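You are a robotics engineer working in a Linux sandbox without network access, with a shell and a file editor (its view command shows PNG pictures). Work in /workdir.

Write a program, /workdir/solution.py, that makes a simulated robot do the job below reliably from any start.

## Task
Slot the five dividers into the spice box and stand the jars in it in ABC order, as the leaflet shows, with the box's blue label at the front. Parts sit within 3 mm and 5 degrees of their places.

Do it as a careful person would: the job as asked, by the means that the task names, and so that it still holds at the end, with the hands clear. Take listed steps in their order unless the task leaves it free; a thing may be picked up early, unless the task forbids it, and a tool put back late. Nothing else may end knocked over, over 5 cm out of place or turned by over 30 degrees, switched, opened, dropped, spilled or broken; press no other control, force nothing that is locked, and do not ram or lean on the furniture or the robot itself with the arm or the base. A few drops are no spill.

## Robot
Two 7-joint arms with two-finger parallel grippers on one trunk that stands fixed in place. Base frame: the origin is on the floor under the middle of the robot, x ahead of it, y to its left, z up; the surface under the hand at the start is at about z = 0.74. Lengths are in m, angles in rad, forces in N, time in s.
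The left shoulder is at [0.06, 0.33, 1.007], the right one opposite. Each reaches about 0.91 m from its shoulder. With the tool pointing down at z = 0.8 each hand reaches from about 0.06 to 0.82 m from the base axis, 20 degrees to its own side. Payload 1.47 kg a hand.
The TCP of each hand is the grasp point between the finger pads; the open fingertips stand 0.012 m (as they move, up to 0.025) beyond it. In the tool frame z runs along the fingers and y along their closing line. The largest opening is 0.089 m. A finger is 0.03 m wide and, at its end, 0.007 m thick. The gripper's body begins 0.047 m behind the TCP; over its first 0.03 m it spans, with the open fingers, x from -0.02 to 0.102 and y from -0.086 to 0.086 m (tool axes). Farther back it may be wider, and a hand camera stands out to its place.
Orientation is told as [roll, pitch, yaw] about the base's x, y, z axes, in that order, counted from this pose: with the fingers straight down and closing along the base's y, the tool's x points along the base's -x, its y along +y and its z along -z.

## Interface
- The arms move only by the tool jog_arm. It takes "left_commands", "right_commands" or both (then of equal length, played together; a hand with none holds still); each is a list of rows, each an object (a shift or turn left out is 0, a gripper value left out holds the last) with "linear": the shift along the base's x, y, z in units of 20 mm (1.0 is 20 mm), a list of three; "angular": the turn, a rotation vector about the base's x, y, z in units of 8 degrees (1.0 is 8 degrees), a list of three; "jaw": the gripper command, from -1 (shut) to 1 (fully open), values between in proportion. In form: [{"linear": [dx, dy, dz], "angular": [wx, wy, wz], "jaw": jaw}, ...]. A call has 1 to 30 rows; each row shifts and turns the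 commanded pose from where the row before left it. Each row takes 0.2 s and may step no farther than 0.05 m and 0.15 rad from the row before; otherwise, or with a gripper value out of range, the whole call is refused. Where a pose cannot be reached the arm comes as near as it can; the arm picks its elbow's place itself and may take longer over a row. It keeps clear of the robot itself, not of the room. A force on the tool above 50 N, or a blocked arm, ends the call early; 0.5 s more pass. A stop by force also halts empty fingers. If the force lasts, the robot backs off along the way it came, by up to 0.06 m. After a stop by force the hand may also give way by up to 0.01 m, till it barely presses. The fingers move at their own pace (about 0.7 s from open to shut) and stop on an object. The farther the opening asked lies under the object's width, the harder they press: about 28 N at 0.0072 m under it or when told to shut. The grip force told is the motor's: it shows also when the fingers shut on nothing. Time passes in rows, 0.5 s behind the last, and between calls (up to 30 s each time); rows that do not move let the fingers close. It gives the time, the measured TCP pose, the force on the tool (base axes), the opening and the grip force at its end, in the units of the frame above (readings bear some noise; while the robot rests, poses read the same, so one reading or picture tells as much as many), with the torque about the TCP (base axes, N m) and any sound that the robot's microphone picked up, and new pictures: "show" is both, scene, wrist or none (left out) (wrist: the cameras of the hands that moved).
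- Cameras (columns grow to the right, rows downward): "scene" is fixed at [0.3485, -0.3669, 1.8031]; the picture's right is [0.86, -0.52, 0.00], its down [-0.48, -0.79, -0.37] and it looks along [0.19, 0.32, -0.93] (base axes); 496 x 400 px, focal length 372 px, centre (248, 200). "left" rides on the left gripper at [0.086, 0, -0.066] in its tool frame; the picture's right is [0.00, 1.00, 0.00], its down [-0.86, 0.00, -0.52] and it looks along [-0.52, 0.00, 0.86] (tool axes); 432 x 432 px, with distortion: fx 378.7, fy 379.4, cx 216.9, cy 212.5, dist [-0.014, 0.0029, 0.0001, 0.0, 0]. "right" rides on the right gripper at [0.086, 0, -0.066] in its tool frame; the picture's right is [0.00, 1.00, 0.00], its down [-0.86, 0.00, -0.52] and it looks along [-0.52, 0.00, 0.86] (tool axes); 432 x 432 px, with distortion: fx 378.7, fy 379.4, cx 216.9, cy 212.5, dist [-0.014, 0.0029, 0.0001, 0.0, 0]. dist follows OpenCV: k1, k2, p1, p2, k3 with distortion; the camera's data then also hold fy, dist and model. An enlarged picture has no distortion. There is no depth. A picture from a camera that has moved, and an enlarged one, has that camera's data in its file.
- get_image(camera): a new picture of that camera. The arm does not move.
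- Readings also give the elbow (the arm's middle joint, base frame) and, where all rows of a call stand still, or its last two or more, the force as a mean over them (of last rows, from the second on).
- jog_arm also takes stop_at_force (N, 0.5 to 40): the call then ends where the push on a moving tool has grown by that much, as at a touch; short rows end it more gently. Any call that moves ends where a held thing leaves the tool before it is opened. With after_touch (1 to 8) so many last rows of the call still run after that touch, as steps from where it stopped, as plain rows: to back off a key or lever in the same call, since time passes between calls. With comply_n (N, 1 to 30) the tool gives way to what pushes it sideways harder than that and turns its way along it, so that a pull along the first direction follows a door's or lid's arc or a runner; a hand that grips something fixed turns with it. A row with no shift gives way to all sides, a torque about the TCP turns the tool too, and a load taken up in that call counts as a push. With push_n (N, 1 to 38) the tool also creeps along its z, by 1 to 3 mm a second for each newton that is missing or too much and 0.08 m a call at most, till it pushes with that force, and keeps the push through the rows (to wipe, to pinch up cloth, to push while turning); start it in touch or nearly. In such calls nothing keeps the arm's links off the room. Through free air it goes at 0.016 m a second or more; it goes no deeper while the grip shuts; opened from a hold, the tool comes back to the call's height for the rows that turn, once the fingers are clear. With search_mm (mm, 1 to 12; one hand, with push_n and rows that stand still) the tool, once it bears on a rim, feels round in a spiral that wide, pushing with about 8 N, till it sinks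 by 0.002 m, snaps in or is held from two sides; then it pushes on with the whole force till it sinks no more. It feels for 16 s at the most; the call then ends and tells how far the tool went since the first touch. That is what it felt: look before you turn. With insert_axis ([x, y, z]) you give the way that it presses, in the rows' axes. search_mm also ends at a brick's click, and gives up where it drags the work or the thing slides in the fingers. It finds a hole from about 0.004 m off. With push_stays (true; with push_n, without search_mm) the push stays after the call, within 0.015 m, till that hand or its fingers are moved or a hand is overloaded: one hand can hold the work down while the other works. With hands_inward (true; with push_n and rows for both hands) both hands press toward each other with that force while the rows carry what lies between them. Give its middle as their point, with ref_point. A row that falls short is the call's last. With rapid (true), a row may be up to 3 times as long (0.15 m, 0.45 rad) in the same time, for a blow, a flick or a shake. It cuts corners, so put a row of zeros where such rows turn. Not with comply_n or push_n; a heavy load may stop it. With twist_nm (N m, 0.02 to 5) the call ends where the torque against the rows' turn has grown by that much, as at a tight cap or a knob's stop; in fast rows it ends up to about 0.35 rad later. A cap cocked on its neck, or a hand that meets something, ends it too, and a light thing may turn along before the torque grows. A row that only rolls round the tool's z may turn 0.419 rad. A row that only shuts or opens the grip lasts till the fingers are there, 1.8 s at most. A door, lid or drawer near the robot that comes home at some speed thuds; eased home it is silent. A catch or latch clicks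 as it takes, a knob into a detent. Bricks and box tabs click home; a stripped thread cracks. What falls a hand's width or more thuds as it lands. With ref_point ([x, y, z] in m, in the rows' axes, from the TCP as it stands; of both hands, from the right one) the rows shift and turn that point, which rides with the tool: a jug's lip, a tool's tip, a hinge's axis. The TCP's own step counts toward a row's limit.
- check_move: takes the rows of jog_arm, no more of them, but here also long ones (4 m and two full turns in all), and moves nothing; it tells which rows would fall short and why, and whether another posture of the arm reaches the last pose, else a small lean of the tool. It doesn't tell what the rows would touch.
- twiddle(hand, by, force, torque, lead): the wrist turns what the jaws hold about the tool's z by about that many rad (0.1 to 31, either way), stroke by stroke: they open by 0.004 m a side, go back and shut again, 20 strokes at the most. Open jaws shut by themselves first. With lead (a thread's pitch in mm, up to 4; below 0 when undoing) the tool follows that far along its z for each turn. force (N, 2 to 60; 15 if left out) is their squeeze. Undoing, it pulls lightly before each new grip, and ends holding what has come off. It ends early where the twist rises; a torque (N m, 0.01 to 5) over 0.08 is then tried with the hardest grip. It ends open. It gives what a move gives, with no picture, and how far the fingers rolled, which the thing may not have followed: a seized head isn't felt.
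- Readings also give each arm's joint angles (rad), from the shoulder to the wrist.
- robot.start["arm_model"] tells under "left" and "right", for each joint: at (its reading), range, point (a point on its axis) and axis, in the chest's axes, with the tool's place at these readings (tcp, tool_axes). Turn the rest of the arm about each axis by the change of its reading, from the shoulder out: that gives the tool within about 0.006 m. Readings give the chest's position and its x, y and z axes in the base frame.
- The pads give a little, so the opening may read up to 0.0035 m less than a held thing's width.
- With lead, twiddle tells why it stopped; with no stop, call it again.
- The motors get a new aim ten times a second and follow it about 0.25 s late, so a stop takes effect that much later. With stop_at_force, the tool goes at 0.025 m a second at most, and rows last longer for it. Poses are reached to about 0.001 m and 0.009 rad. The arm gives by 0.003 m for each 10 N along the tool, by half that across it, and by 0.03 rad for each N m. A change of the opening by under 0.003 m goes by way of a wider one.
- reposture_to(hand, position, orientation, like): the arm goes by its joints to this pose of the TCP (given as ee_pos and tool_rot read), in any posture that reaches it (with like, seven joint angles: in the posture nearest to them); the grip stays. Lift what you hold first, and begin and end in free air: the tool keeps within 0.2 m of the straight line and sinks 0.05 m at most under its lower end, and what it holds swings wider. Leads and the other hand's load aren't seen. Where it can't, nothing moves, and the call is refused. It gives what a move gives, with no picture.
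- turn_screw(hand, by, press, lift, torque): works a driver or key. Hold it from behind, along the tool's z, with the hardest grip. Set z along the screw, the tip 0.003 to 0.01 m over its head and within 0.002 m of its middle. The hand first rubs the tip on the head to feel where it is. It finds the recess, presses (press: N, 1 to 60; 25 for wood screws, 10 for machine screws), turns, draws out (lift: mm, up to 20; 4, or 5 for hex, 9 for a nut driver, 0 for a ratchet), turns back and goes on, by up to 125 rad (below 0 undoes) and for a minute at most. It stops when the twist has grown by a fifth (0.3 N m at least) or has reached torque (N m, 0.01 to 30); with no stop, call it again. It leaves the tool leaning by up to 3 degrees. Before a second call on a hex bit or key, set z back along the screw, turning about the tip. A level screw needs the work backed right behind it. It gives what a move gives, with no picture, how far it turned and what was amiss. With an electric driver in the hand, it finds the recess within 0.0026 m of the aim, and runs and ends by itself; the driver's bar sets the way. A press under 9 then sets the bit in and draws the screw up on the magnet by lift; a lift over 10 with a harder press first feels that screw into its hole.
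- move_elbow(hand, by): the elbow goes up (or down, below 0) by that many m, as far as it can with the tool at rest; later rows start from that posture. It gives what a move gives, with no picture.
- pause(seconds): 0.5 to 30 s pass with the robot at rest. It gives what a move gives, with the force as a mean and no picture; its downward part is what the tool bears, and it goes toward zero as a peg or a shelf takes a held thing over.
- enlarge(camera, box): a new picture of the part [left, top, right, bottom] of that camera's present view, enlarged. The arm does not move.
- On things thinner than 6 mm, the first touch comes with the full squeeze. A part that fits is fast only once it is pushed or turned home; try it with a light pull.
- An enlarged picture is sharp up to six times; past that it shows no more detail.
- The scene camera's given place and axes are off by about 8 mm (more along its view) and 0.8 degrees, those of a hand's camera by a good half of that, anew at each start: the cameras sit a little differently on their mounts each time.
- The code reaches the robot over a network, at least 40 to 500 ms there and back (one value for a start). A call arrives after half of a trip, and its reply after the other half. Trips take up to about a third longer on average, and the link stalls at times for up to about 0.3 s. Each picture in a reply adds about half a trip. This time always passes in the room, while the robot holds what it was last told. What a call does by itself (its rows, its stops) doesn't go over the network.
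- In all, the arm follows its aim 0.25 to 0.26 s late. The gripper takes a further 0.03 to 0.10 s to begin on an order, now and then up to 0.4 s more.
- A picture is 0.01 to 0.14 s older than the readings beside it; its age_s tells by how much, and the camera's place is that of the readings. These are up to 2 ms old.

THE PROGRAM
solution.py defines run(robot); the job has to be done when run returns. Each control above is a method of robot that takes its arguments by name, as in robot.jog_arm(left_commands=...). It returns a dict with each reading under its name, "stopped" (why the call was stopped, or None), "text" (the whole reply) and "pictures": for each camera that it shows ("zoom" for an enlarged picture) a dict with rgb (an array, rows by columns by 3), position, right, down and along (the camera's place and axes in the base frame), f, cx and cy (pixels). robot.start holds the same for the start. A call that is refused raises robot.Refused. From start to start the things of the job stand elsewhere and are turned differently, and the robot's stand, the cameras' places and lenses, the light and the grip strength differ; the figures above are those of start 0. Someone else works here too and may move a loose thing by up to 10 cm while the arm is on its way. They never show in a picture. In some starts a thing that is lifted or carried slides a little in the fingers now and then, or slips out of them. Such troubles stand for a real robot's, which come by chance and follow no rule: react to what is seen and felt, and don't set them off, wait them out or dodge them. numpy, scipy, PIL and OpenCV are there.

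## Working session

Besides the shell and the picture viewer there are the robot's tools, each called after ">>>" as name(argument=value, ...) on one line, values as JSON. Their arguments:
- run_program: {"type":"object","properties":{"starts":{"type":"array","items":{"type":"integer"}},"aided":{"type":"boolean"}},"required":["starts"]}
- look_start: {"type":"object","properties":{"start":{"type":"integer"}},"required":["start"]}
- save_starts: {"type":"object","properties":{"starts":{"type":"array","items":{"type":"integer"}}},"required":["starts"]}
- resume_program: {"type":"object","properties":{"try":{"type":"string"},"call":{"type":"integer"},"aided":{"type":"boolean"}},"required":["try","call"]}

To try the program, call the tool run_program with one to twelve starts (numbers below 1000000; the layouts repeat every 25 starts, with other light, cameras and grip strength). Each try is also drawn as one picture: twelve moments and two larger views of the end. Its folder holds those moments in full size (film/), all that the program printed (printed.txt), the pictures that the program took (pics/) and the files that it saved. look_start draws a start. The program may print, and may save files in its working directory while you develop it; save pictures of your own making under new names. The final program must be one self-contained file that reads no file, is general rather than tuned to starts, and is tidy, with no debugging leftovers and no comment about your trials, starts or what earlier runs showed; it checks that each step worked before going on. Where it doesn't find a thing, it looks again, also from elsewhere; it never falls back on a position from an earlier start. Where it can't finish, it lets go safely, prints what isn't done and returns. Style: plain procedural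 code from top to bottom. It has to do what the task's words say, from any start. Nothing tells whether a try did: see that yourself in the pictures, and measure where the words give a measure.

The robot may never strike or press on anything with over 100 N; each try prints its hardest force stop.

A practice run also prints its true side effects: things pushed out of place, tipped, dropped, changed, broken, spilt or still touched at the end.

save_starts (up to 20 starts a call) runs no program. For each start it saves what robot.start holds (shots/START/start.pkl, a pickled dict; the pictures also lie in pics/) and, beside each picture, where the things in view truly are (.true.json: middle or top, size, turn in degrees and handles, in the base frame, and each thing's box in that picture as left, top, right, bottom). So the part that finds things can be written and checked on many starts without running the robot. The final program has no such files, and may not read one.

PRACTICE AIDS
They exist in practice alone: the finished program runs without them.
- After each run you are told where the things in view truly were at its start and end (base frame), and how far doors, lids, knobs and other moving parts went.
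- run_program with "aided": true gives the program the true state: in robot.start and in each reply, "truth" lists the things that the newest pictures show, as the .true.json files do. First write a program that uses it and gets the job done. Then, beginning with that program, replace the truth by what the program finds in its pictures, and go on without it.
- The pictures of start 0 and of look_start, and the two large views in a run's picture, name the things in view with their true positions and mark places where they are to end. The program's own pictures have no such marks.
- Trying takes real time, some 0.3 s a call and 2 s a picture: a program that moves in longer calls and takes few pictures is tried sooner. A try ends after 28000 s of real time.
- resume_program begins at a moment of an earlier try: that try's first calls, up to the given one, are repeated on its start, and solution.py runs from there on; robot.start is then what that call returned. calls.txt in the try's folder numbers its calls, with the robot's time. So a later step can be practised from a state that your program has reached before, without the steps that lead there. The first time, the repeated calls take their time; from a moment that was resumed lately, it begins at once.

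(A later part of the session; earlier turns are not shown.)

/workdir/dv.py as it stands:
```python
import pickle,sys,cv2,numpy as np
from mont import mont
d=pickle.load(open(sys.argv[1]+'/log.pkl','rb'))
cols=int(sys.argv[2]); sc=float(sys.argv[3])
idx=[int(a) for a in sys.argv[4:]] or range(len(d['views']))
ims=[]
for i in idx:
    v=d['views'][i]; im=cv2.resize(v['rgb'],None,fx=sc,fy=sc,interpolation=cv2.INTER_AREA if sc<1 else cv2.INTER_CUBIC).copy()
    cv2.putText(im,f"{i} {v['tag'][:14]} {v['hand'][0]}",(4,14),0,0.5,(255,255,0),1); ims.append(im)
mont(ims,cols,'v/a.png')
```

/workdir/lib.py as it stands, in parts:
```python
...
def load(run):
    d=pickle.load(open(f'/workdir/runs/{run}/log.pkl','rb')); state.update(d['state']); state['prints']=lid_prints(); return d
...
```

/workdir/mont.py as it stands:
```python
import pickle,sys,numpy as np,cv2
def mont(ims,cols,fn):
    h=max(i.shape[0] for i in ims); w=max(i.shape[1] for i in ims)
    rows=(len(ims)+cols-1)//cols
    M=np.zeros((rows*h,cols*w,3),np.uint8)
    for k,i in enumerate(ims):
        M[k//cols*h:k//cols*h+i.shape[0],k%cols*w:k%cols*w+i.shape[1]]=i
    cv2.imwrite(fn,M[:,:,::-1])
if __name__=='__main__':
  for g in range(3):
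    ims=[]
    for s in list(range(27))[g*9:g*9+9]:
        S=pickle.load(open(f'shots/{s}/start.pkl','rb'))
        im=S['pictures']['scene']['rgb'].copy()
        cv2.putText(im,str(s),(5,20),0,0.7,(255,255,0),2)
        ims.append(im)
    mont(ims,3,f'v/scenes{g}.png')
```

>>> run_program(starts=[100,101,102,103,104,105,106,107,108,112,117,118])

```text
start 100: the program ran to its end; ended at 1582 s after 955 calls; force stops 0; side effects: none; picture: runs/017_start100/film.png
truly, at the start (base frame, m): spice box middle [0.623, -0.129, 0.766], turned 153.0 degrees; long divider middle [0.605, -0.427, 0.766], turned -102.0 degrees; long divider middle [0.527, -0.411, 0.766], turned -102.0 degrees; short divider middle [0.488, -0.403, 0.766], turned -102.0 degrees; short divider middle [0.566, -0.419, 0.766], turned -102.0 degrees; short divider middle [0.644, -0.435, 0.766], turned -102.0 degrees; anise jar middle [0.639, 0.228, 0.779], turned -104.0 degrees; basil jar middle [0.808, 0.104, 0.779], turned -105.0 degrees; chilli jar middle [0.545, 0.303, 0.779], turned -87.0 degrees; dill jar middle [0.632, 0.078, 0.779], turned -93.0 degrees; fennel jar middle [0.757, 0.314, 0.779], turned -69.0 degrees; ginger jar middle [0.534, 0.057, 0.779], turned 175.0 degrees; mace jar middle [0.66, 0.309, 0.779], turned -73.0 degrees; nutmeg jar middle [0.43, 0.13, 0.779], turned -109.0 degrees; pepper jar middle [0.73, 0.102, 0.779], turned -79.0 degrees; salt jar middle [0.619, 0.152, 0.779], turned -121.0 degrees
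truly, at the end (base frame, m): spice box middle [0.418, -0.106, 0.766], turned -91.0 degrees; long divider middle [0.389, -0.106, 0.772], turned -91.0 degrees; long divider middle [0.447, -0.106, 0.772], turned -91.0 degrees; short divider middle [0.419, -0.048, 0.772], turned 179.0 degrees; short divider middle [0.418, -0.106, 0.772], turned 179.0 degrees; short divider middle [0.417, -0.164, 0.772], turned 179.0 degrees; anise jar middle [0.476, -0.019, 0.791], turned -91.0 degrees; basil jar middle [0.475, -0.077, 0.791], turned -91.0 degrees; chilli jar middle [0.475, -0.135, 0.791], turned -91.0 degrees; dill jar middle [0.473, -0.193, 0.791], turned -91.0 degrees; fennel jar middle [0.419, -0.019, 0.791], turned -91.0 degrees; ginger jar middle [0.417, -0.078, 0.791], turned -91.0 degrees; mace jar middle [0.416, -0.134, 0.791], turned -90.0 degrees; nutmeg jar middle [0.418, -0.192, 0.791], turned -92.0 degrees; pepper jar middle [0.361, -0.018, 0.791], turned -91.0 degrees; salt jar middle [0.359, -0.076, 0.791], turned -91.0 degrees

start 101: the program ran to its end; ended at 1023 s after 554 calls; force stops 0; side effects: none; picture: runs/017_start101/film.png
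truly, at the start (base frame, m): spice box middle [0.62, -0.105, 0.766], turned -88.0 degrees; long divider middle [0.537, -0.399, 0.766], turned -118.0 degrees; long divider middle [0.466, -0.362, 0.766], turned -118.0 degrees; short divider middle [0.431, -0.343, 0.766], turned -118.0 degrees; short divider middle [0.502, -0.381, 0.766], turned -118.0 degrees; short divider middle [0.573, -0.418, 0.766], turned -118.0 degrees; anise jar middle [0.641, 0.243, 0.779], turned 81.0 degrees; basil jar middle [0.759, 0.152, 0.779], turned -36.0 degrees; chilli jar middle [0.481, 0.292, 0.779], turned -140.0 degrees; dill jar middle [0.644, 0.067, 0.779], turned -110.0 degrees; fennel jar middle [0.816, 0.263, 0.779], turned -60.0 degrees; ginger jar middle [0.457, 0.026, 0.779], turned -82.0 degrees; mace jar middle [0.603, 0.355, 0.779], turned -87.0 degrees; nutmeg jar middle [0.474, 0.182, 0.779], turned -65.0 degrees; pepper jar middle [0.712, 0.074, 0.779], turned -104.0 degrees; salt jar middle [0.57, 0.078, 0.779], turned -96.0 degrees
truly, at the end (base frame, m): spice box middle [0.456, -0.082, 0.766], turned -90.0 degrees; long divider middle [0.427, -0.082, 0.772], turned -90.0 degrees; long divider middle [0.485, -0.082, 0.772], turned -90.0 degrees; short divider middle [0.455, -0.023, 0.772], turned -180.0 degrees; short divider middle [0.456, -0.081, 0.772], turned -180.0 degrees; short divider middle [0.456, -0.14, 0.772], turned -180.0 degrees; anise jar middle [0.514, 0.003, 0.791], turned -90.0 degrees; basil jar middle [0.514, -0.055, 0.791], turned -90.0 degrees; chilli jar middle [0.514, -0.111, 0.791], turned -90.0 degrees; dill jar middle [0.515, -0.171, 0.791], turned -90.0 degrees; fennel jar middle [0.456, 0.005, 0.791], turned -90.0 degrees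; ginger jar middle [0.456, -0.054, 0.791], turned -90.0 degrees; mace jar middle [0.455, -0.112, 0.791], turned -89.0 degrees; nutmeg jar middle [0.456, -0.171, 0.791], turned -90.0 degrees; pepper jar middle [0.398, 0.004, 0.791], turned -90.0 degrees; salt jar middle [0.397, -0.053, 0.791], turned -90.0 degrees

start 102: the program ran to its end; ended at 1506 s after 726 calls; force stops 0; side effects: none; picture: runs/017_start102/film.png
truly, at the start (base frame, m): spice box middle [0.691, -0.124, 0.766], turned -84.0 degrees; long divider middle [0.684, -0.441, 0.766], turned -113.0 degrees; long divider middle [0.611, -0.409, 0.766], turned -113.0 degrees; short divider middle [0.574, -0.393, 0.766], turned -113.0 degrees; short divider middle [0.648, -0.425, 0.766], turned -113.0 degrees; short divider middle [0.721, -0.456, 0.766], turned -113.0 degrees; anise jar middle [0.682, 0.242, 0.779], turned -91.0 degrees; basil jar middle [0.803, 0.158, 0.779], turned -99.0 degrees; chilli jar middle [0.61, 0.325, 0.779], turned 47.0 degrees; dill jar middle [0.684, 0.073, 0.779], turned -103.0 degrees; fennel jar middle [0.843, 0.222, 0.779], turned -90.0 degrees; ginger jar middle [0.534, 0.086, 0.779], turned -84.0 degrees; mace jar middle [0.756, 0.315, 0.779], turned -111.0 degrees; nutmeg jar middle [0.614, 0.234, 0.779], turned -122.0 degrees; pepper jar middle [0.791, 0.082, 0.779], turned -134.0 degrees; salt jar middle [0.608, 0.082, 0.779], turned -96.0 degrees
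truly, at the end (base frame, m): spice box middle [0.453, -0.079, 0.766], turned -90.0 degrees; long divider middle [0.424, -0.079, 0.772], turned -90.0 degrees; long divider middle [0.482, -0.079, 0.772], turned -90.0 degrees; short divider middle [0.453, -0.021, 0.772], turned -180.0 degrees; short divider middle [0.452, -0.078, 0.772], turned -180.0 degrees; short divider middle [0.453, -0.137, 0.772], turned -180.0 degrees; anise jar middle [0.511, 0.008, 0.791], turned -90.0 degrees; basil jar middle [0.509, -0.05, 0.791], turned -90.0 degrees; chilli jar middle [0.51, -0.11, 0.791], turned -90.0 degrees; dill jar middle [0.511, -0.166, 0.791], turned -90.0 degrees; fennel jar middle [0.453, 0.009, 0.791], turned -87.0 degrees; ginger jar middle [0.453, -0.049, 0.791], turned -90.0 degrees; mace jar middle [0.453, -0.107, 0.791], turned -89.0 degrees; nutmeg jar middle [0.452, -0.167, 0.791], turned -89.0 degrees; pepper jar middle [0.395, 0.008, 0.791], turned -91.0 degrees; salt jar middle [0.394, -0.05, 0.791], turned -90.0 degrees

start 103: the program ran to its end; ended at 949 s after 518 calls; force stops 0; side effects: none; picture: runs/017_start103/film.png
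truly, at the start (base frame, m): spice box middle [0.574, -0.117, 0.766], turned -97.0 degrees; long divider middle [0.694, -0.405, 0.766], turned -102.0 degrees; long divider middle [0.615, -0.389, 0.766], turned -102.0 degrees; short divider middle [0.576, -0.381, 0.766], turned -102.0 degrees; short divider middle [0.654, -0.397, 0.766], turned -102.0 degrees; short divider middle [0.733, -0.413, 0.766], turned -102.0 degrees; anise jar middle [0.645, 0.241, 0.779], turned -79.0 degrees; basil jar middle [0.73, 0.144, 0.779], turned -118.0 degrees; chilli jar middle [0.431, 0.227, 0.779], turned -76.0 degrees; dill jar middle [0.632, 0.072, 0.779], turned -75.0 degrees; fennel jar middle [0.849, 0.226, 0.779], turned -98.0 degrees; ginger jar middle [0.52, 0.082, 0.779], turned -116.0 degrees; mace jar middle [0.558, 0.328, 0.779], turned -80.0 degrees; nutmeg jar middle [0.568, 0.225, 0.779], turned -120.0 degrees; pepper jar middle [0.768, 0.025, 0.779], turned -102.0 degrees; salt jar middle [0.635, 0.151, 0.779], turned -114.0 degrees
truly, at the end (base frame, m): spice box middle [0.456, -0.081, 0.766], turned -90.0 degrees; long divider middle [0.427, -0.08, 0.772], turned -90.0 degrees; long divider middle [0.485, -0.081, 0.772], turned -90.0 degrees; short divider middle [0.456, -0.022, 0.772], turned 180.0 degrees; short divider middle [0.457, -0.081, 0.772], turned 180.0 degrees; short divider middle [0.456, -0.138, 0.772], turned 180.0 degrees; anise jar middle [0.515, 0.006, 0.791], turned -90.0 degrees; basil jar middle [0.514, -0.051, 0.791], turned -89.0 degrees; chilli jar middle [0.514, -0.11, 0.791], turned -90.0 degrees; dill jar middle [0.515, -0.167, 0.791], turned -90.0 degrees; fennel jar middle [0.457, 0.006, 0.791], turned -91.0 degrees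; ginger jar middle [0.458, -0.05, 0.791], turned -91.0 degrees; mace jar middle [0.458, -0.109, 0.791], turned -90.0 degrees; nutmeg jar middle [0.456, -0.167, 0.791], turned -91.0 degrees; pepper jar middle [0.4, 0.008, 0.791], turned -90.0 degrees; salt jar middle [0.399, -0.051, 0.791], turned -90.0 degrees

start 104: the program ran to its end; ended at 1133 s after 582 calls; force stops 0; side effects: none; picture: runs/017_start104/film.png
truly, at the start (base frame, m): spice box middle [0.692, -0.115, 0.766], turned -96.0 degrees; long divider middle [0.641, -0.4, 0.766], turned -85.0 degrees; long divider middle [0.561, -0.407, 0.766], turned -85.0 degrees; short divider middle [0.521, -0.41, 0.766], turned -85.0 degrees; short divider middle [0.601, -0.404, 0.766], turned -85.0 degrees; short divider middle [0.681, -0.397, 0.766], turned -85.0 degrees; anise jar middle [0.744, 0.231, 0.779], turned -92.0 degrees; basil jar middle [0.876, 0.16, 0.779], turned -126.0 degrees; chilli jar middle [0.582, 0.269, 0.779], turned -96.0 degrees; dill jar middle [0.731, 0.07, 0.779], turned -105.0 degrees; fennel jar middle [0.83, 0.341, 0.779], turned -56.0 degrees; ginger jar middle [0.623, 0.067, 0.779], turned -97.0 degrees; mace jar middle [0.721, 0.342, 0.779], turned -58.0 degrees; nutmeg jar middle [0.664, 0.222, 0.779], turned -99.0 degrees; pepper jar middle [0.876, -0.04, 0.779], turned 173.0 degrees; salt jar middle [0.735, 0.146, 0.779], turned -133.0 degrees
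truly, at the end (base frame, m): spice box middle [0.454, -0.08, 0.766], turned -90.0 degrees; long divider middle [0.426, -0.08, 0.772], turned 90.0 degrees; long divider middle [0.484, -0.08, 0.772], turned 90.0 degrees; short divider middle [0.455, -0.022, 0.772], turned 0.0 degrees; short divider middle [0.454, -0.08, 0.772], turned 0.0 degrees; short divider middle [0.455, -0.139, 0.772], turned 0.0 degrees; anise jar middle [0.514, 0.006, 0.791], turned -90.0 degrees; basil jar middle [0.513, -0.052, 0.791], turned -91.0 degrees; chilli jar middle [0.512, -0.11, 0.791], turned -90.0 degrees; dill jar middle [0.512, -0.167, 0.791], turned -91.0 degrees; fennel jar middle [0.455, 0.006, 0.791], turned -89.0 degrees; ginger jar middle [0.455, -0.052, 0.791], turned -91.0 degrees; mace jar middle [0.454, -0.11, 0.791], turned -90.0 degrees; nutmeg jar middle [0.455, -0.169, 0.791], turned -91.0 degrees; pepper jar middle [0.397, 0.007, 0.791], turned -93.0 degrees; salt jar middle [0.397, -0.051, 0.791], turned -91.0 degrees

start 105: the program ran to its end; ended at 647 s after 356 calls; force stops 0; side effects: none; picture: runs/017_start105/film.png
truly, at the start (base frame, m): spice box middle [0.622, -0.063, 0.766], turned -85.0 degrees; long divider middle [0.599, -0.349, 0.766], turned -68.0 degrees; long divider middle [0.525, -0.379, 0.766], turned -68.0 degrees; short divider middle [0.488, -0.394, 0.766], turned -68.0 degrees; short divider middle [0.562, -0.364, 0.766], turned -68.0 degrees; short divider middle [0.636, -0.334, 0.766], turned -68.0 degrees; anise jar middle [0.685, 0.282, 0.779], turned -91.0 degrees; basil jar middle [0.761, 0.21, 0.779], turned -92.0 degrees; chilli jar middle [0.553, 0.409, 0.779], turned -179.0 degrees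; dill jar middle [0.69, 0.12, 0.779], turned -108.0 degrees; fennel jar middle [0.872, 0.356, 0.779], turned -44.0 degrees; ginger jar middle [0.537, 0.124, 0.779], turned -90.0 degrees; mace jar middle [0.708, 0.405, 0.779], turned -64.0 degrees; nutmeg jar middle [0.606, 0.306, 0.779], turned -93.0 degrees; pepper jar middle [0.763, 0.126, 0.779], turned 66.0 degrees; salt jar middle [0.68, 0.213, 0.779], turned -135.0 degrees
truly, at the end (base frame, m): spice box middle [0.5, -0.035, 0.766], turned -90.0 degrees; long divider middle [0.471, -0.035, 0.772], turned 90.0 degrees; long divider middle [0.529, -0.036, 0.772], turned 90.0 degrees; short divider middle [0.501, 0.023, 0.772], turned 0.0 degrees; short divider middle [0.499, -0.035, 0.772], turned 0.0 degrees; short divider middle [0.5, -0.093, 0.772], turned 0.0 degrees; anise jar middle [0.559, 0.051, 0.791], turned -90.0 degrees; basil jar middle [0.559, -0.007, 0.791], turned -90.0 degrees; chilli jar middle [0.558, -0.064, 0.791], turned -90.0 degrees; dill jar middle [0.655, -0.04, 0.762], turned -90.0 degrees; fennel jar middle [0.872, 0.356, 0.779], turned -44.0 degrees; ginger jar middle [0.537, 0.124, 0.779], turned -90.0 degrees; mace jar middle [0.708, 0.405, 0.779], turned -64.0 degrees; nutmeg jar middle [0.606, 0.306, 0.779], turned -93.0 degrees; thyme jar middle [0.604, 0.235, 0.779], turned 140.0 degrees; turmeric jar middle [0.835, 0.277, 0.779], turned -101.0 degrees
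Not done: the dill jar was not found

start 106: the program ran to its end; ended at 828 s after 415 calls; force stops 0; side effects: none; picture: runs/017_start106/film.png
truly, at the start (base frame, m): spice box middle [0.61, -0.138, 0.766], turned -95.0 degrees; long divider middle [0.647, -0.431, 0.766], turned -64.0 degrees; long divider middle [0.575, -0.467, 0.766], turned -64.0 degrees; short divider middle [0.539, -0.484, 0.766], turned -64.0 degrees; short divider middle [0.611, -0.449, 0.766], turned -64.0 degrees; short divider middle [0.683, -0.414, 0.766], turned -64.0 degrees; anise jar middle [0.64, 0.227, 0.779], turned -88.0 degrees; basil jar middle [0.732, 0.166, 0.779], turned -77.0 degrees; chilli jar middle [0.437, 0.272, 0.779], turned -138.0 degrees; dill jar middle [0.641, 0.055, 0.779], turned -111.0 degrees; fennel jar middle [0.802, 0.239, 0.779], turned -55.0 degrees; ginger jar middle [0.463, -0.03, 0.779], turned -7.0 degrees; mace jar middle [0.728, 0.334, 0.779], turned -36.0 degrees; nutmeg jar middle [0.473, 0.162, 0.779], turned -136.0 degrees; pepper jar middle [0.718, 0.079, 0.779], turned -116.0 degrees; salt jar middle [0.632, 0.157, 0.779], turned -130.0 degrees
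truly, at the end (base frame, m): spice box middle [0.426, -0.112, 0.766], turned -90.0 degrees; long divider middle [0.397, -0.112, 0.772], turned 90.0 degrees; long divider middle [0.455, -0.112, 0.772], turned 89.0 degrees; short divider middle [0.427, -0.054, 0.772], turned 0.0 degrees; short divider middle [0.426, -0.112, 0.772], turned 0.0 degrees; short divider middle [0.426, -0.17, 0.772], turned -1.0 degrees; anise jar middle [0.484, -0.025, 0.791], turned -90.0 degrees; basil jar middle [0.483, -0.083, 0.791], turned -90.0 degrees; chilli jar middle [0.483, -0.14, 0.791], turned -90.0 degrees; dill jar middle [0.483, -0.198, 0.791], turned -90.0 degrees; fennel jar middle [0.425, -0.025, 0.791], turned -90.0 degrees; ginger jar middle [0.426, -0.082, 0.791], turned -90.0 degrees; mace jar middle [0.425, -0.14, 0.791], turned -90.0 degrees; nutmeg jar middle [0.426, -0.199, 0.791], turned -90.0 degrees; pepper jar middle [0.368, -0.025, 0.791], turned -90.0 degrees; salt jar middle [0.369, -0.082, 0.791], turned -90.0 degrees

start 107: the program ran to its end; ended at 821 s after 394 calls; force stops 0; side effects: none; picture: runs/017_start107/film.png
truly, at the start (base frame, m): spice box middle [0.593, -0.011, 0.766], turned -80.0 degrees; long divider middle [0.583, -0.275, 0.766], turned -59.0 degrees; long divider middle [0.514, -0.316, 0.766], turned -59.0 degrees; short divider middle [0.48, -0.337, 0.766], turned -59.0 degrees; short divider middle [0.549, -0.296, 0.766], turned -59.0 degrees; short divider middle [0.617, -0.255, 0.766], turned -59.0 degrees; anise jar middle [0.639, 0.334, 0.779], turned -97.0 degrees; basil jar middle [0.812, 0.185, 0.779], turned -71.0 degrees; chilli jar middle [0.476, 0.412, 0.779], turned -113.0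 degrees; dill jar middle [0.634, 0.173, 0.779], turned -103.0 degrees; fennel jar middle [0.804, 0.345, 0.779], turned 99.0 degrees; ginger jar middle [0.556, 0.186, 0.779], turned -100.0 degrees; mace jar middle [0.646, 0.44, 0.779], turned 41.0 degrees; nutmeg jar middle [0.473, 0.288, 0.779], turned -90.0 degrees; pepper jar middle [0.724, 0.167, 0.779], turned -88.0 degrees; salt jar middle [0.628, 0.258, 0.779], turned -118.0 degrees
truly, at the end (base frame, m): spice box middle [0.53, -0.007, 0.766], turned -90.0 degrees; long divider middle [0.501, -0.006, 0.772], turned 90.0 degrees; long divider middle [0.559, -0.006, 0.772], turned 90.0 degrees; short divider middle [0.53, 0.052, 0.772], turned 0.0 degrees; short divider middle [0.53, -0.006, 0.772], turned 0.0 degrees; short divider middle [0.53, -0.064, 0.772], turned 0.0 degrees; anise jar middle [0.588, 0.079, 0.791], turned -90.0 degrees; basil jar middle [0.588, 0.021, 0.791], turned -90.0 degrees; chilli jar middle [0.588, -0.037, 0.791], turned -90.0 degrees; dill jar middle [0.587, -0.095, 0.791], turned -90.0 degrees; fennel jar middle [0.529, 0.079, 0.791], turned -90.0 degrees; ginger jar middle [0.53, 0.021, 0.791], turned -90.0 degrees; mace jar middle [0.53, -0.037, 0.791], turned -90.0 degrees; nutmeg jar middle [0.53, -0.095, 0.791], turned -91.0 degrees; pepper jar middle [0.473, 0.08, 0.791], turned -93.0 degrees; salt jar middle [0.472, 0.022, 0.791], turned -90.0 degrees

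start 108: the program ran to its end; ended at 1232 s after 696 calls; force stops 0; side effects: none; picture: runs/017_start108/film.png
truly, at the start (base frame, m): spice box middle [0.694, 0.02, 0.766], turned -93.0 degrees; long divider middle [0.611, -0.249, 0.766], turned -52.0 degrees; long divider middle [0.548, -0.298, 0.766], turned -52.0 degrees; short divider middle [0.516, -0.322, 0.766], turned -52.0 degrees; short divider middle [0.58, -0.274, 0.766], turned -52.0 degrees; short divider middle [0.643, -0.225, 0.766], turned -52.0 degrees; anise jar middle [0.679, 0.368, 0.779], turned -91.0 degrees; basil jar middle [0.755, 0.298, 0.779], turned -92.0 degrees; chilli jar middle [0.552, 0.434, 0.779], turned 166.0 degrees; dill jar middle [0.673, 0.209, 0.779], turned -118.0 degrees; fennel jar middle [0.79, 0.498, 0.779], turned -73.0 degrees; ginger jar middle [0.514, 0.129, 0.779], turned 175.0 degrees; mace jar middle [0.679, 0.465, 0.779], turned -59.0 degrees; nutmeg jar middle [0.531, 0.367, 0.779], turned -97.0 degrees; pepper jar middle [0.785, 0.236, 0.779], turned -96.0 degrees; salt jar middle [0.563, 0.208, 0.779], turned -122.0 degrees
truly, at the end (base frame, m): spice box middle [0.528, 0.007, 0.766], turned -90.0 degrees; long divider middle [0.499, 0.007, 0.772], turned 90.0 degrees; long divider middle [0.558, 0.007, 0.772], turned 90.0 degrees; short divider middle [0.528, 0.065, 0.772], turned 0.0 degrees; short divider middle [0.529, 0.007, 0.772], turned 0.0 degrees; short divider middle [0.529, -0.051, 0.772], turned 0.0 degrees; anise jar middle [0.585, 0.094, 0.791], turned -90.0 degrees; basil jar middle [0.587, 0.036, 0.791], turned -91.0 degrees; chilli jar middle [0.586, -0.024, 0.791], turned -90.0 degrees;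 dill jar middle [0.587, -0.08, 0.791], turned -90.0 degrees; fennel jar middle [0.526, 0.093, 0.791], turned -91.0 degrees; ginger jar middle [0.528, 0.036, 0.791], turned -91.0 degrees; mace jar middle [0.529, -0.023, 0.791], turned -89.0 degrees; nutmeg jar middle [0.529, -0.081, 0.791], turned -90.0 degrees; pepper jar middle [0.469, 0.094, 0.791], turned -90.0 degrees; salt jar middle [0.471, 0.035, 0.791], turned -90.0 degrees

start 112: the program ran to its end; ended at 324 s after 138 calls; force stops 0; side effects: none; picture: runs/017_start112/film.png
truly, at the start (base frame, m): spice box middle [0.726, -0.069, 0.766], turned -96.0 degrees; long divider middle [0.771, -0.347, 0.766], turned -61.0 degrees; long divider middle [0.701, -0.385, 0.766], turned -61.0 degrees; short divider middle [0.666, -0.404, 0.766], turned -61.0 degrees; short divider middle [0.736, -0.366, 0.766], turned -61.0 degrees; short divider middle [0.806, -0.328, 0.766], turned -61.0 degrees; anise jar middle [0.742, 0.277, 0.779], turned -64.0 degrees; basil jar middle [0.859, 0.205, 0.779], turned -103.0 degrees; chilli jar middle [0.558, 0.264, 0.779], turned -95.0 degrees; dill jar middle [0.733, 0.118, 0.779], turned -100.0 degrees; fennel jar middle [0.914, 0.333, 0.779], turned -6.0 degrees; ginger jar middle [0.571, 0.033, 0.779], turned -89.0 degrees; mace jar middle [0.68, 0.394, 0.779], turned -112.0 degrees; nutmeg jar middle [0.624, 0.295, 0.779], turned -89.0 degrees; pepper jar middle [0.884, 0.118, 0.779], turned -87.0 degrees; salt jar middle [0.623, 0.111, 0.779], turned -125.0 degrees
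truly, at the end (base frame, m): spice box middle [0.504, -0.037, 0.766], turned -91.0 degrees; long divider middle [0.475, -0.036, 0.772], turned 89.0 degrees; long divider middle [0.533, -0.037, 0.772], turned 89.0 degrees; short divider middle [0.666, -0.404, 0.766], turned -62.0 degrees; short divider middle [0.736, -0.366, 0.766], turned -62.0 degrees; short divider middle [0.807, -0.328, 0.766], turned -62.0 degrees; anise jar middle [0.742, 0.277, 0.779], turned -64.0 degrees; basil jar middle [0.859, 0.205, 0.779], turned -103.0 degrees; chilli jar middle [0.558, 0.264, 0.779], turned -95.0 degrees; dill jar middle [0.733, 0.118, 0.779], turned -100.0 degrees; fennel jar middle [0.914, 0.333, 0.779], turned -6.0 degrees; ginger jar middle [0.521, 0.161, 0.779], turned -89.0 degrees; mace jar middle [0.68, 0.394, 0.779], turned -112.0 degrees; nutmeg jar middle [0.624, 0.295, 0.779], turned -89.0 degrees; pepper jar middle [0.884, 0.118, 0.779], turned -87.0 degrees; salt jar middle [0.623, 0.111, 0.779], turned -125.0 degrees
Not done: it found no way there; nothing moved

start 117: the program ran to its end; ended at 988 s after 540 calls; force stops 0; side effects: none; picture: runs/017_start117/film.png
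truly, at the start (base frame, m): spice box middle [0.598, 0.01, 0.766], turned -176.0 degrees; long divider middle [0.603, -0.233, 0.766], turned -52.0 degrees; long divider middle [0.54, -0.282, 0.766], turned -52.0 degrees; short divider middle [0.508, -0.307, 0.766], turned -52.0 degrees; short divider middle [0.571, -0.258, 0.766], turned -52.0 degrees; short divider middle [0.635, -0.209, 0.766], turned -52.0 degrees; anise jar middle [0.628, 0.391, 0.779], turned -99.0 degrees; basil jar middle [0.71, 0.29, 0.779], turned -94.0 degrees; chilli jar middle [0.472, 0.482, 0.779], turned -166.0 degrees; dill jar middle [0.625, 0.158, 0.779], turned -113.0 degrees; fennel jar middle [0.774, 0.375, 0.779], turned 90.0 degrees; ginger jar middle [0.543, 0.16, 0.779], turned -95.0 degrees; mace jar middle [0.602, 0.492, 0.779], turned -68.0 degrees; nutmeg jar middle [0.532, 0.389, 0.779], turned -110.0 degrees; pepper jar middle [0.647, 0.238, 0.779], turned -100.0 degrees; salt jar middle [0.63, 0.317, 0.779], turned -116.0 degrees
truly, at the end (base frame, m): spice box middle [0.486, 0.024, 0.766], turned -91.0 degrees; long divider middle [0.458, 0.025, 0.772], turned 89.0 degrees; long divider middle [0.516, 0.024, 0.772], turned 89.0 degrees; short divider middle [0.488, 0.083, 0.772], turned -1.0 degrees; short divider middle [0.486, 0.024, 0.772], turned -1.0 degrees; short divider middle [0.486, -0.034, 0.772], turned -1.0 degrees; anise jar middle [0.546, 0.111, 0.791], turned -90.0 degrees; basil jar middle [0.546, 0.053, 0.791], turned -91.0 degrees; chilli jar middle [0.544, -0.006, 0.791], turned -90.0 degrees; dill jar middle [0.543, -0.063, 0.791], turned -90.0 degrees; fennel jar middle [0.488, 0.112, 0.791], turned -91.0 degrees; ginger jar middle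 [0.487, 0.053, 0.791], turned -91.0 degrees; mace jar middle [0.485, -0.005, 0.791], turned -90.0 degrees; nutmeg jar middle [0.486, -0.063, 0.791], turned -91.0 degrees; pepper jar middle [0.43, 0.113, 0.791], turned -91.0 degrees; salt jar middle [0.43, 0.054, 0.791], turned -92.0 degrees

start 118: the program ran to its end; ended at 993 s after 503 calls; force stops 0; side effects: none; picture: runs/017_start118/film.png
truly, at the start (base frame, m): spice box middle [0.565, -0.071, 0.766], turned -98.0 degrees; long divider middle [0.656, -0.377, 0.766], turned -56.0 degrees; long divider middle [0.59, -0.421, 0.766], turned -56.0 degrees; short divider middle [0.556, -0.444, 0.766], turned -56.0 degrees; short divider middle [0.623, -0.399, 0.766], turned -56.0 degrees; short divider middle [0.689, -0.354, 0.766], turned -56.0 degrees; anise jar middle [0.635, 0.277, 0.779], turned -92.0 degrees; basil jar middle [0.803, 0.204, 0.779], turned -76.0 degrees; dill jar middle [0.627, 0.132, 0.779], turned -102.0 degrees; fennel jar middle [0.736, 0.373, 0.779], turned -85.0 degrees; ginger jar middle [0.537, 0.127, 0.779], turned -100.0 degrees; mace jar middle [0.588, 0.348, 0.779], turned -85.0 degrees; pepper jar middle [0.74, 0.031, 0.779], turned 66.0 degrees; salt jar middle [0.72, 0.149, 0.779], turned -125.0 degrees; thyme jar middle [0.606, 0.211, 0.779], turned -73.0 degrees; turmeric jar middle [0.731, 0.279, 0.779], turned -115.0 degrees
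truly, at the end (base frame, m): spice box middle [0.502, -0.039, 0.766], turned -91.0 degrees; long divider middle [0.644, -0.363, 0.766], turned -56.0 degrees; long divider middle [0.531, -0.04, 0.772], turned 89.0 degrees; short divider middle [0.555, -0.445, 0.766], turned -56.0 degrees; short divider middle [0.621, -0.4, 0.766], turned -56.0 degrees; short divider middle [0.687, -0.355, 0.766], turned -56.0 degrees; anise jar middle [0.635, 0.277, 0.779], turned -92.0 degrees; basil jar middle [0.803, 0.204, 0.779], turned -76.0 degrees; chilli jar middle [0.436, 0.299, 0.779], turned -78.0 degrees; dill jar middle [0.627, 0.132, 0.779], turned -102.0 degrees; fennel jar middle [0.736, 0.373, 0.779], turned -85.0 degrees; ginger jar middle [0.537, 0.127, 0.779], turned -100.0 degrees; mace jar middle [0.588, 0.348, 0.779], turned -85.0 degrees; nutmeg jar middle [0.476, 0.224, 0.779], turned -41.0 degrees; pepper jar middle [0.74, 0.031, 0.779], turned 66.0 degrees; salt jar middle [0.72, 0.149, 0.779], turned -125.0 degrees
Not done: a long divider could not be fitted
```

```bash
cd /workdir && for s in 100 101 102 103 104 105 106 107 108 112 117 118; do f=runs/017_start$s/notes.txt; echo "== $s  takes $(grep -c '] take' $f) lowered $(grep -c 'lowered' $f) straighten $(grep -c 'straighten ' $f) $(grep 'real time' $f)"; grep -E 'LOST|NOT IN|racked|STOP|missed|Not done|False' $f | grep -v 'at hover' | cut -c1-190 | head -12; done
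```

```text
== 100  takes 20 lowered 51 straighten 10 [1582 c955 v131] real time 1118
[263 c141 v25] NOT IN 0.0048 [ 0.3931 -0.1083  0.8207]
[278 c149 v25] racked [ 0.1 -1.9  5.9]
[373 c217 v30] NOT IN 0.0052 [ 0.3918 -0.109   0.8243]
[387 c224 v30] racked [-0.6 -0.1  0.2]
[486 c289 v35] NOT IN 0.0049 [ 0.3901 -0.1061  0.8166]
[501 c297 v35] racked [-0.9  0.3 10.1]
[584 c360 v40] NOT IN 0.0051 [ 0.391  -0.1088  0.8246]
[599 c368 v40] racked [ 0.8 -2.   2.9]
[865 c534 v60] NOT IN 0.0051 [ 0.4203 -0.1639  0.8295]
[880 c542 v60] racked [0.1 0.5 1.7]
[976 c609 v65] NOT IN 0.0049 [ 0.4184 -0.1649  0.8353]
[990 c617 v65] racked [-0.8  0.3 14. ]
== 101  takes 21 lowered 14 straighten 5 [1023 c554 v109] real time 724
[176 c76 v24]   STOP jog_arm stopped in row 8 (right hand): the held thing left the tool; the commanded pose is now the measured one
[178 c76 v24] LOST divider 0.0002 [ 0.00054799 -0.00157387  0.0587    ]
[514 c276 v51]   STOP jog_arm stopped in row 8 (left hand): the held thing left the tool; the commanded pose is now the measured one
[516 c276 v51] LOST anise 0.0001 [0.00037966 0.00007362 0.0762    ]
[842 c458 v89]   STOP jog_arm stopped in row 9 (left hand): the held thing left the tool; the commanded pose is now the measured one
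[844 c458 v89] LOST pepper 0.0002 [-0.00020705  0.00144037  0.0839    ]
== 102  takes 24 lowered 24 straighten 7 [1506 c726 v122] real time 1006
[285 c127 v27] NOT IN 0.0049 [ 0.4242 -0.0767  0.8355]
[303 c135 v27] racked [0.5 0.7 0.3]
[526 c262 v37] NOT IN 0.0049 [ 0.4535 -0.0205  0.8397]
[537 c266 v37] racked [ 0.6 -0.8 15.9]
[742 c362 v54]   STOP jog_arm stopped in row 10 (left hand): the held thing left the tool; the commanded pose is now the measured one
[746 c362 v54] LOST anise 0.0 [ 0.00041811 -0.00029898  0.1003    ]
[970 c474 v74]   STOP jog_arm stopped in row 10 (left hand): the held thing left the tool; the commanded pose is now the measured one
[973 c474 v74] LOST fennel 0.0 [0.00048952 0.00020132 0.0986077 ]
[1345 c656 v109]   STOP jog_arm stopped in row 10 (left hand): the held thing left the tool; the commanded pose is now the measured one
[1348 c656 v109] LOST turmeric 0.0003 [-0.00070391 -0.00119743  0.09540889]
[1400 c683 v114]   STOP jog_arm stopped in row 9 (left hand): the held thing left the tool; the commanded pose is now the measured one
[1402 c683 v114] LOST turmeric 0.0004 [0.00029072 0.00181006 0.0902    ]
== 103  takes 15 lowered 14 straighten 4 [949 c518 v94] real time 647
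[326 c175 v32] NOT IN 0.0048 [ 0.46   -0.0229  0.8353]
[341 c183 v32] racked [-1.2  0.5  0.1]
== 104  takes 19 lowered 17 straighten 6 [1133 c582 v109] real time 764
[139 c58 v21] LOST divider 0.0 [-0.00024075 -0.0011285   0.0851    ]
[247 c126 v26] NOT IN 0.0049 [ 0.4851 -0.0838  0.8165]
[264 c134 v26] racked [-0.3  0.1 12.7]
[848 c444 v80] take ginger left [ 0.623  0.067 -1.692] -52.0 0.0 {} False
== 105  takes 7 lowered 12 straighten 5 [647 c356 v74] real time 443
[289 c159 v32] NOT IN 0.0054 [0.5004 0.023  0.8122]
[304 c167 v32] racked [-1.4  0.3  0.8]
[590 c325 v64]   STOP jog_arm stopped in row 8 (left hand): the held thing left the tool; the commanded pose is now the measured one
[592 c325 v64] LOST dill 0.0002 [ 0.00010782 -0.0000263   0.073     ]
[610 c336 v66]   STOP jog_arm stopped in row 13 (left hand): the held thing left the tool; the commanded pose is now the measured one
[613 c336 v66] LOST in carry dill 0.0 [ 0.5593 -0.1174  0.9166]
[644 c355 v74] Not done: the dill jar was not found
== 106  takes 16 lowered 5 straighten 4 [828 c415 v92] real time 560
== 107  takes 14 lowered 7 straighten 4 [820 c394 v86] real time 583
== 108  takes 22 lowered 23 straighten 5 [1232 c696 v118] real time 838
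[244 c129 v25] NOT IN 0.005 [0.558  0.0055 0.8202]
[260 c137 v25] racked [-0.6 -0.4 15. ]
[531 c307 v45] NOT IN 0.0049 [0.5267 0.0063 0.8038]
[546 c315 v45] racked [ 0.5 -0.8  0.1]
[889 c506 v81] take ginger left [0.479 0.201 3.047] -140.0 0.0 {} False
[907 c514 v83]   STOP jog_arm stopped in row 10 (left hand): the held thing left the tool; the commanded pose is now the measured one
[910 c514 v83] LOST ginger 0.0001 [0.00087365 0.00059106 0.0971    ]
== 112  takes 1 lowered 2 straighten 2 [324 c137 v36] real time 196
[240 c102 v29]   STOP jog_arm stopped in row 9 (right hand): the held thing left the tool; the commanded pose is now the measured one
[243 c102 v29] LOST divider 0.0 [-0.00206685  0.00031384  0.05967305]
[320 c136 v36] Not done: it found no way there; nothing moved
== 117  takes 17 lowered 19 straighten 5 [988 c540 v97] real time 678
[372 c196 v36] NOT IN 0.0047 [0.4864 0.0828 0.8346]
[387 c204 v36] racked [ 0.9 -1.1  0.3]
[780 c427 v74]   STOP jog_arm stopped in row 9 (left hand): the held thing left the tool; the commanded pose is now the measured one
[782 c427 v74] LOST in carry mace 0.0 [0.5596 0.305  0.9131]
== 118  takes 0 lowered 44 straighten 3 [993 c503 v51] real time 718
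[233 c103 v21] NOT IN 0.0048 [ 0.5311 -0.0396  0.8211]
[252 c111 v21] racked [-0.   0.9 10.9]
[440 c210 v31] NOT IN 0.0051 [ 0.4729 -0.0397  0.8283]
[459 c218 v31] racked [0.3 0.1 6.1]
[581 c284 v36] NOT IN 0.0049 [ 0.4734 -0.0429  0.8172]
[599 c292 v36] racked [-0.1 -0.5 13.2]
[713 c355 v41] NOT IN 0.0048 [ 0.4724 -0.0431  0.8184]
[730 c362 v41] racked [-0.3  0.8 13.7]
[848 c428 v46] NOT IN 0.0049 [ 0.4727 -0.0418  0.8208]
[866 c436 v46] racked [-0.   0.3 12.6]
[973 c497 v51] NOT IN 0.0049 [ 0.4726 -0.0427  0.8264]
[985 c500 v51] racked [-0.2 -0.1  7.1]
```

```bash
cd /workdir && sed -n '/rack found/p;/calibrated/p' runs/017_start118/notes.txt; awk '/divider [0-9]/{p=1} p' runs/017_start118/notes.txt | grep -v settle | cut -c1-170 | head -48; echo; awk '/gripped/{p=1} p' runs/017_start118/notes.txt | head -24 | cut -c1-150
```

```text
[60 c22 v9] calibrated right 1.0 [ 0.5649 -0.0726 -1.7051] [-5.5  6.  -5.9 -0.8  6.6 -4.5  0.8]
[67 c24 v10] rack found [ 0.6229 -0.4005 -0.9772] [66.5 44.8 -0.3]
[91 c31 v13] calibrated left 1.0 [ 0.5647 -0.0719 -1.7051] [-1.4 -3.   2.1 -1.8  3.4  2.8  1. ]
[137 c47 v18] divider 1 [ 0.5897 -0.4226 -0.977 ] [-0.1  0.2  0.2]
[141 c49 v19] divider at hover [-0.  -0.1 -1.5]
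[148 c52 v19] gripped 0.0048 [0.6, -0.4, -0.6] [0.0, 0.0, 0.01]
[170 c63 v21] lowered 0.0 0.0 [ 0.2  1.  37.6] [ 0.18  0.28 -0.08] [0.3, 0.9, -1.1] [0.01, 0.02, 0.01]
[181 c70 v21] lowered 0.001 0.0 [ 0.4 -0.6 32.8] [-0.41 -0.28 -0.08] [0.7, -0.9, -0.3] [-0.08, -0.01, -0.02]
[192 c77 v21] lowered -0.001 0.0 [-0.2 -0.1 32.6] [-0.06  0.    0.03] [-1.1, 0.7, -1.3] [-0.02, -0.02, -0.01]
[203 c84 v21] lowered 0.0 0.001 [-0.7  0.5 31.9] [0.12 0.4  0.03] [0.0, -0.3, -0.4] [0.01, -0.01, -0.03]
[214 c91 v21] lowered 0.0 -0.001 [-0.4 -0.1 31.5] [0.23 0.28 0.03] [-0.8, -0.7, -0.6] [0.0, -0.03, -0.03]
[225 c98 v21] lowered 0.002 0.0 [ 1.8 -0.  29.4] [-0.4   0.23  0.03] [0.7, -0.2, -0.9] [0.01, 0.02, 0.0]
[233 c103 v21] lowered -0.002 0.0 [-1.6  0.  31. ] [ 0.11 -0.    0.03] [-0.4, -0.4, 0.2] [0.01, -0.04, -0.02]
[233 c103 v21] NOT IN 0.0048 [ 0.5311 -0.0396  0.8211]
[252 c111 v21] racked [-0.   0.9 10.9]
[261 c115 v22] box right [0.1 0.4 0.1]
[266 c117 v23] divider 1 [ 0.587  -0.4189 -0.9759] [-2.7  3.8  1.1]
[266 c117 v23]   straighten right [-1.585, -0.668, 1.489, 2.236, 0.368, 0.656, 0.719]
[273 c119 v23]   straightened right [0.204, -0.112, -0.024, 1.925, 0.002, 1.325, 0.178]
[276 c121 v24] divider at hover [ 0.5 -0.3  0.3]
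[284 c124 v24] gripped 0.0046 [-0.4, 0.1, -0.3] [0.02, -0.04, 0.01]
[305 c135 v26] lowered 0.0 0.0 [-0.1  0.2 43.9] [-0.06 -0.06 -0.26] [-0.4, 0.8, -0.2] [-0.02, 0.0, -0.01]
[317 c142 v26] lowered 0.001 0.0 [1.9 0.2 9.1] [ 0.34 -0.23 -0.26] [-0.5, 1.7, -1.0] [0.12, 0.01, -0.03]
[332 c148 v26] pressed [-0.8 -0.9]
[337 c150 v27] box right [-0.3 -0.3  0. ]
[341 c152 v28] divider 3 [ 0.6557 -0.3779 -0.9775] [-0.4  0.2 -0.4]
[345 c154 v29] divider at hover [ 0.6 -0.4  0.2]
[352 c157 v29] gripped 0.0046 [-0.2, 0.9, -0.3] [0.0, -0.03, -0.02]
[373 c168 v31] lowered 0.0 0.0 [-1.2 -1.1 41. ] [-0.11  0.    0.26] [0.7, -0.2, -0.7] [0.03, 0.01, 0.0]
[385 c175 v31] lowered 0.001 0.0 [ 2.3  0.2 20.1] [ 0.28 -0.52 -0.2 ] [0.2, 3.6, -0.2] [0.04, -0.01, 0.04]
[396 c182 v31] lowered -0.001 0.0 [-1.1  0.8 39.3] [ 0.52 -0.01 -0.09] [-0.1, 0.1, 0.4] [-0.03, -0.01, -0.01]
[408 c189 v31] lowered 0.0 0.001 [ 0.2  0.3 17.3] [ 0.4  -0.24 -0.09] [-0.6, -0.2, -0.7] [0.05, 0.02, -0.02]
[420 c196 v31] lowered 0.0 -0.001 [-0.8 -1.2 37.7] [-0.11  0.23  0.31] [0.3, 0.4, -0.7] [-0.04, 0.0, 0.01]
[430 c203 v31] lowered 0.002 0.0 [ 2.4 -0.5 50.2] [ 0.11 -0.23 -0.03] [-1.1, -0.4, -0.1] [-0.01, 0.04, 0.08]
[440 c210 v31] lowered -0.002 0.0 [-1.7  0.  38.2] [0.23 0.17 0.14] [0.4, -0.2, -0.3] [-0.04, -0.02, -0.01]
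[440 c210 v31] NOT IN 0.0051 [ 0.4729 -0.0397  0.8283]
[459 c218 v31] racked [0.3 0.1 6.1]
[468 c222 v32] box right [-0.1 -2.3  3.8]
[472 c224 v33] divider 3 [ 0.6543 -0.3764 -0.9826] [-1.4  1.4 -5.1]
[472 c224 v33]   straighten right [-1.799, -0.888, 1.641, 1.953, 0.609, 0.817, 0.656]
[480 c226 v33]   straightened right [0.194, -0.11, -0.012, 1.925, -0.002, 1.326, 0.18]
[483 c228 v34] divider at hover [ 0.8 -0.4 -0.4]
[491 c231 v34] gripped 0.005 [1.0, 1.1, 0.5] [0.04, -0.03, 0.08]
[512 c242 v36] lowered 0.0 0.0 [ 0.9 -0.2 41.9] [-0.   -0.11  0.04] [-0.7, -0.3, -0.3] [0.0, -0.04, 0.0]
[522 c249 v36] lowered 0.001 0.0 [ 1.2  0.1 36.4] [ 0.11 -0.   -0.08] [-0.7, -0.8, -0.4] [0.01, -0.02, 0.0]
[534 c256 v36] lowered -0.001 0.0 [-1.4  0.5 30.2] [-0.23 -0.11  0.21] [-0.3, 0.2, -0.7] [-0.03, -0.03, -0.01]
[545 c263 v36] lowered 0.0 0.001 [ 0.6 -0.  25.9] [ 0.    0.11 -0.31] [0.4, -0.5, 1.2] [-0.05, 0.0, 0.0]
[557 c270 v36] lowered 0.0 -0.001 [-1.3 -0.6 26.6] [ 0.    0.11 -0.19] [-0.6, 0.6, 0.5] [-0.02, -0.01, 0.0]
[569 c277 v36] lowered 0.002 0.0 [ 1.9 -0.5 25.7] [-0.06  0.   -0.19] [-0.3, 0.1, -0.5] [-0.04, 0.04, 0.02]
[581 c284 v36] lowered -0.002 0.0 [-2.4 -0.6 26.5] [-0.17  0.    0.21] [-1.0, -0.2, -0.5] [-0.11, 0.02, -0.02]
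[581 c284 v36] NOT IN 0.0049 [ 0.4734 -0.0429  0.8172]

[148 c52 v19] gripped 0.0048 [0.6, -0.4, -0.6] [0.0, 0.0, 0.01]
[160 c57 v21]   settle right 0 [0.8 1.6 1.2] [-0.12 -0.17 -0.03]
[162 c58 v21]   settle right 1 [ 0.2  0.6 -0.4] [-0.12 -0.17  0.08]
[163 c59 v21]   settle right 2 [-0.2 -1.  -0.3] [0.18 0.51 0.02]
[165 c60 v21]   settle right 3 [-0.2 -0.4 -0.1] [-0.23 -0.17  0.08]
[166 c61 v21]   settle right 4 [-0.3  0.1  0.2] [ 0.29 -0.    0.03]
[170 c63 v21] lowered 0.0 0.0 [ 0.2  1.  37.6] [ 0.18  0.28 -0.08] [0.3, 0.9, -1.1] [0.01, 0.02, 0.01]
[171 c64 v21]   settle right 0 [-0.3 -0.1  0. ] [ 0.29 -0.    0.08]
[173 c65 v21]   settle right 1 [ 0.3 -0.  -0.7] [-0.28  0.29 -0.55]
[174 c66 v21]   settle right 2 [-0.1 -0.   0.4] [ 0.29 -0.    0.08]
[175 c67 v21]   settle right 3 [0.1 0.1 0. ] [-0.23 -0.23 -0.03]
[177 c68 v21]   settle right 4 [-0.2  0.2 -0.1] [-0.23 -0.17  0.08]
[181 c70 v21] lowered 0.001 0.0 [ 0.4 -0.6 32.8] [-0.41 -0.28 -0.08] [0.7, -0.9, -0.3] [-0.08, -0.01, -0.02]
[182 c71 v21]   settle right 0 [1.  0.2 0.3] [-0.11  0.17  0.03]
[184 c72 v21]   settle right 1 [-0.5 -0.6  0.5] [-0.11  0.17  0.03]
[185 c73 v21]   settle right 2 [ 0.   0.4 -0.5] [ 0.05 -0.29  0.08]
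[186 c74 v21]   settle right 3 [-0.1  0.4 -0.4] [ 0.05 -0.29  0.08]
[188 c75 v21]   settle right 4 [-0.4 -0.6  0.8] [-0.11  0.23  0.08]
[192 c77 v21] lowered -0.001 0.0 [-0.2 -0.1 32.6] [-0.06  0.    0.03] [-1.1, 0.7, -1.3] [-0.02, -0.02, -0.01]
[194 c78 v21]   settle right 0 [0.5 0.7 0.3] [0.06 0.11 0.08]
[195 c79 v21]   settle right 1 [-0.2 -0.2 -0.6] [0.06 0.11 0.08]
[196 c80 v21]   settle right 2 [-0.1 -0.2 -0.6] [-0.34 -0.11 -0.55]
[198 c81 v21]   settle right 3 [-0.6  0.6  0.9] [0.17 0.11 0.08]
[199 c82 v21]   settle right 4 [ 0.7 -0.5 -0.2] [0.12 0.11 0.08]
```

```bash
cd /workdir && for s in 100 101 102 103 104 105 106 107 108 112 117 118; do echo "== $s: $(grep -E 'gripped|lowered' runs/017_start$s/notes.txt | sed -E 's/.*gripped.*/|/; s/.*lowered [-0-9.]+ [-0-9.]+ \[ *[-0-9.]+ +[-0-9.]+ +([-0-9.]+) *\].*/\1/' | tr '\n' ' ')"; done; grep -h 'at hover' runs/017_start10[0-3]/notes.txt | cut -c1-80 | head -30
```

```text
== 100: | 21.3 6. | 37.9 34.5 32.5 32.2 32.5 26.3 30.6 | 42.1 43.2 30.2 25. 21.8 42. 34.1 | 44.4 42.8 38.6 37.4 26.1 26.9 26.2 | 42.6 39.2 34.7 34.8 39.3 45.1 34.9 | 6.2 | 26.6 33.3 45.2 6. | 11.3 | 25.1 44.9 32.8 42.7 43.3 43.6 39.6 | 25.9 23. 45.3 18.6 26.3 44.8 45.2 | 8.1 
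== 101: | | 28.4 43.7 6.3 | 43.8 26. 35.1 6.2 | 26.8 43.8 14.2 17.6 5.8 | 5.9 | 6. 
== 102: | 8.5 | 41.9 15.6 45.4 15.1 42.3 43.1 45.4 | 33.7 36.2 44.4 49.4 48.2 11. | 27.9 16.4 19.3 28.3 46.7 47.9 49.3 | 6.3 | 11. | 6.1 
== 103: | 24.4 6. | 5.9 | 17.9 44.9 46.5 29.3 43.6 45.8 45.7 | 45.1 12.6 | 7.5 | 6.2 
== 104: | | 40.2 35.3 31.7 26.4 26.4 26.1 26.4 | 6.4 | 40.4 5.9 | 5.6 | 42. 44.1 6.1 | 34. 45. 5.9 
== 105: | 5.9 | 6.2 | 44.1 44.5 45.3 43.1 23.2 43.9 21.7 | 6.2 | 9. | 11. 
== 106: | 6.2 | 6.2 | 5.9 | 6.7 | 6.3 
== 107: | 5.9 | 33.3 6.1 | 44.4 6. | 6.1 | 6. 
== 108: | 45.2 14.4 41.5 36.4 34.8 31.5 29.9 | 44.3 6.1 | 6.3 | 32.5 44.7 5.8 | 44.9 44.3 43.3 44.6 41.2 44.9 14.3 | 5.9 | 44. 7.9 
== 112: | 6.1 | | 6.1 
== 117: | 43.8 29.9 25.8 6. | 6.1 | 44.5 45.2 24.6 35.9 44.1 45.4 44.7 | 49.9 50.9 11.6 | 44. 44.6 6.1 | 6. 
== 118: | 37.6 32.8 32.6 31.9 31.5 29.4 31. | 43.9 9.1 | 41. 20.1 39.3 17.3 37.7 50.2 38.2 | 41.9 36.4 30.2 25.9 26.6 25.7 26.5 | 42.7 35.6 30.2 28. 28.2 26.9 27.7 | 41.2 37.8 36. 32.1 36.9 30.8 30.4 | 42.3 30.6 39.4 37.8 37.3 35.4 36.7 
[90 c34 v14] box at hover False
[133 c52 v18] divider at hover [ 0.3  0.4 -0.2]
[188 c84 v23] divider at hover [ 0.3  0.2 -0.2]
[298 c159 v28] divider at hover [-0.   1.   1.6]
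[416 c236 v33] divider at hover [-0.   0.6  1.3]
[514 c305 v38] divider at hover [ 0.2 -0.  -0.3]
[620 c378 v43] divider at hover [ 0.  -0.1 -0.1]
[676 c408 v48] divider at hover [-0.2  0.5  3.5]
[756 c458 v53] divider at hover [ 0.1 -0.2  2.7]
[801 c484 v58] divider at hover [0.1 0.4 0.8]
[900 c552 v63] divider at hover [0.2 0.1 1.3]
[1010 c627 v68] divider at hover [ 0.4  0.5 -4.5]
[139 c55 v19] box at hover False
[169 c70 v23] divider at hover [-0.  -0.7 -0.9]
[189 c84 v27] divider at hover [ 0.1 -0.5 -0.6]
[254 c122 v32] divider at hover [ 0.3 -0.5 -1.3]
[324 c168 v37] divider at hover [-0.1 -0.5 -1.4]
[412 c224 v42] divider at hover [-0.4 -0.6 -1.1]
[459 c248 v47] divider at hover [-0.1 -0.6 -0.8]
[112 c39 v16] box at hover False
[149 c54 v20] divider at hover [ 0.4 -0.1 -4.3]
[203 c79 v25] divider at hover [-0.4  0.1  2. ]
[327 c145 v30] divider at hover [0.2 0.1 0.4]
[434 c207 v35] divider at hover [  1.7  -1.1 -20.5]
[560 c276 v40] divider at hover [-0.6  0.5  6.8]
[613 c302 v45] divider at hover [ 0.9 -0.4 -6.7]
[674 c330 v50] divider at hover [ 0.1 -0.3 -0.7]
[104 c38 v16] box at hover False
[136 c53 v20] divider at hover [-0.2  0.4  1. ]
[195 c88 v25] divider at hover [ 0.  -0.3  1.2]
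```

```bash
cd /workdir && python - <<'E'
import pickle
d=pickle.load(open('runs/017_start118/log.pkl','rb'))
print([(i,v['tag'][:12]) for i,v in enumerate(d['views']) if 15<i<37])
E
python dv.py runs/017_start118 3 1 19 20 24 25 29 30
```

```text
[(16, 'look_at<meas'), (17, 'look_at<meas'), (18, 'take_divider'), (19, 'take_divider'), (20, 'fit_divider<'), (21, 'look_at<meas'), (22, 'look_at<meas'), (23, 'take_divider'), (24, 'take_divider'), (25, 'fit_divider<'), (26, 'look_at<meas'), (27, 'look_at<meas'), (28, 'take_divider'), (29, 'take_divider'), (30, 'fit_divider<'), (31, 'look_at<meas'), (32, 'look_at<meas'), (33, 'take_divider'), (34, 'take_divider'), (35, 'fit_divider<'), (36, 'look_at<meas')]
```

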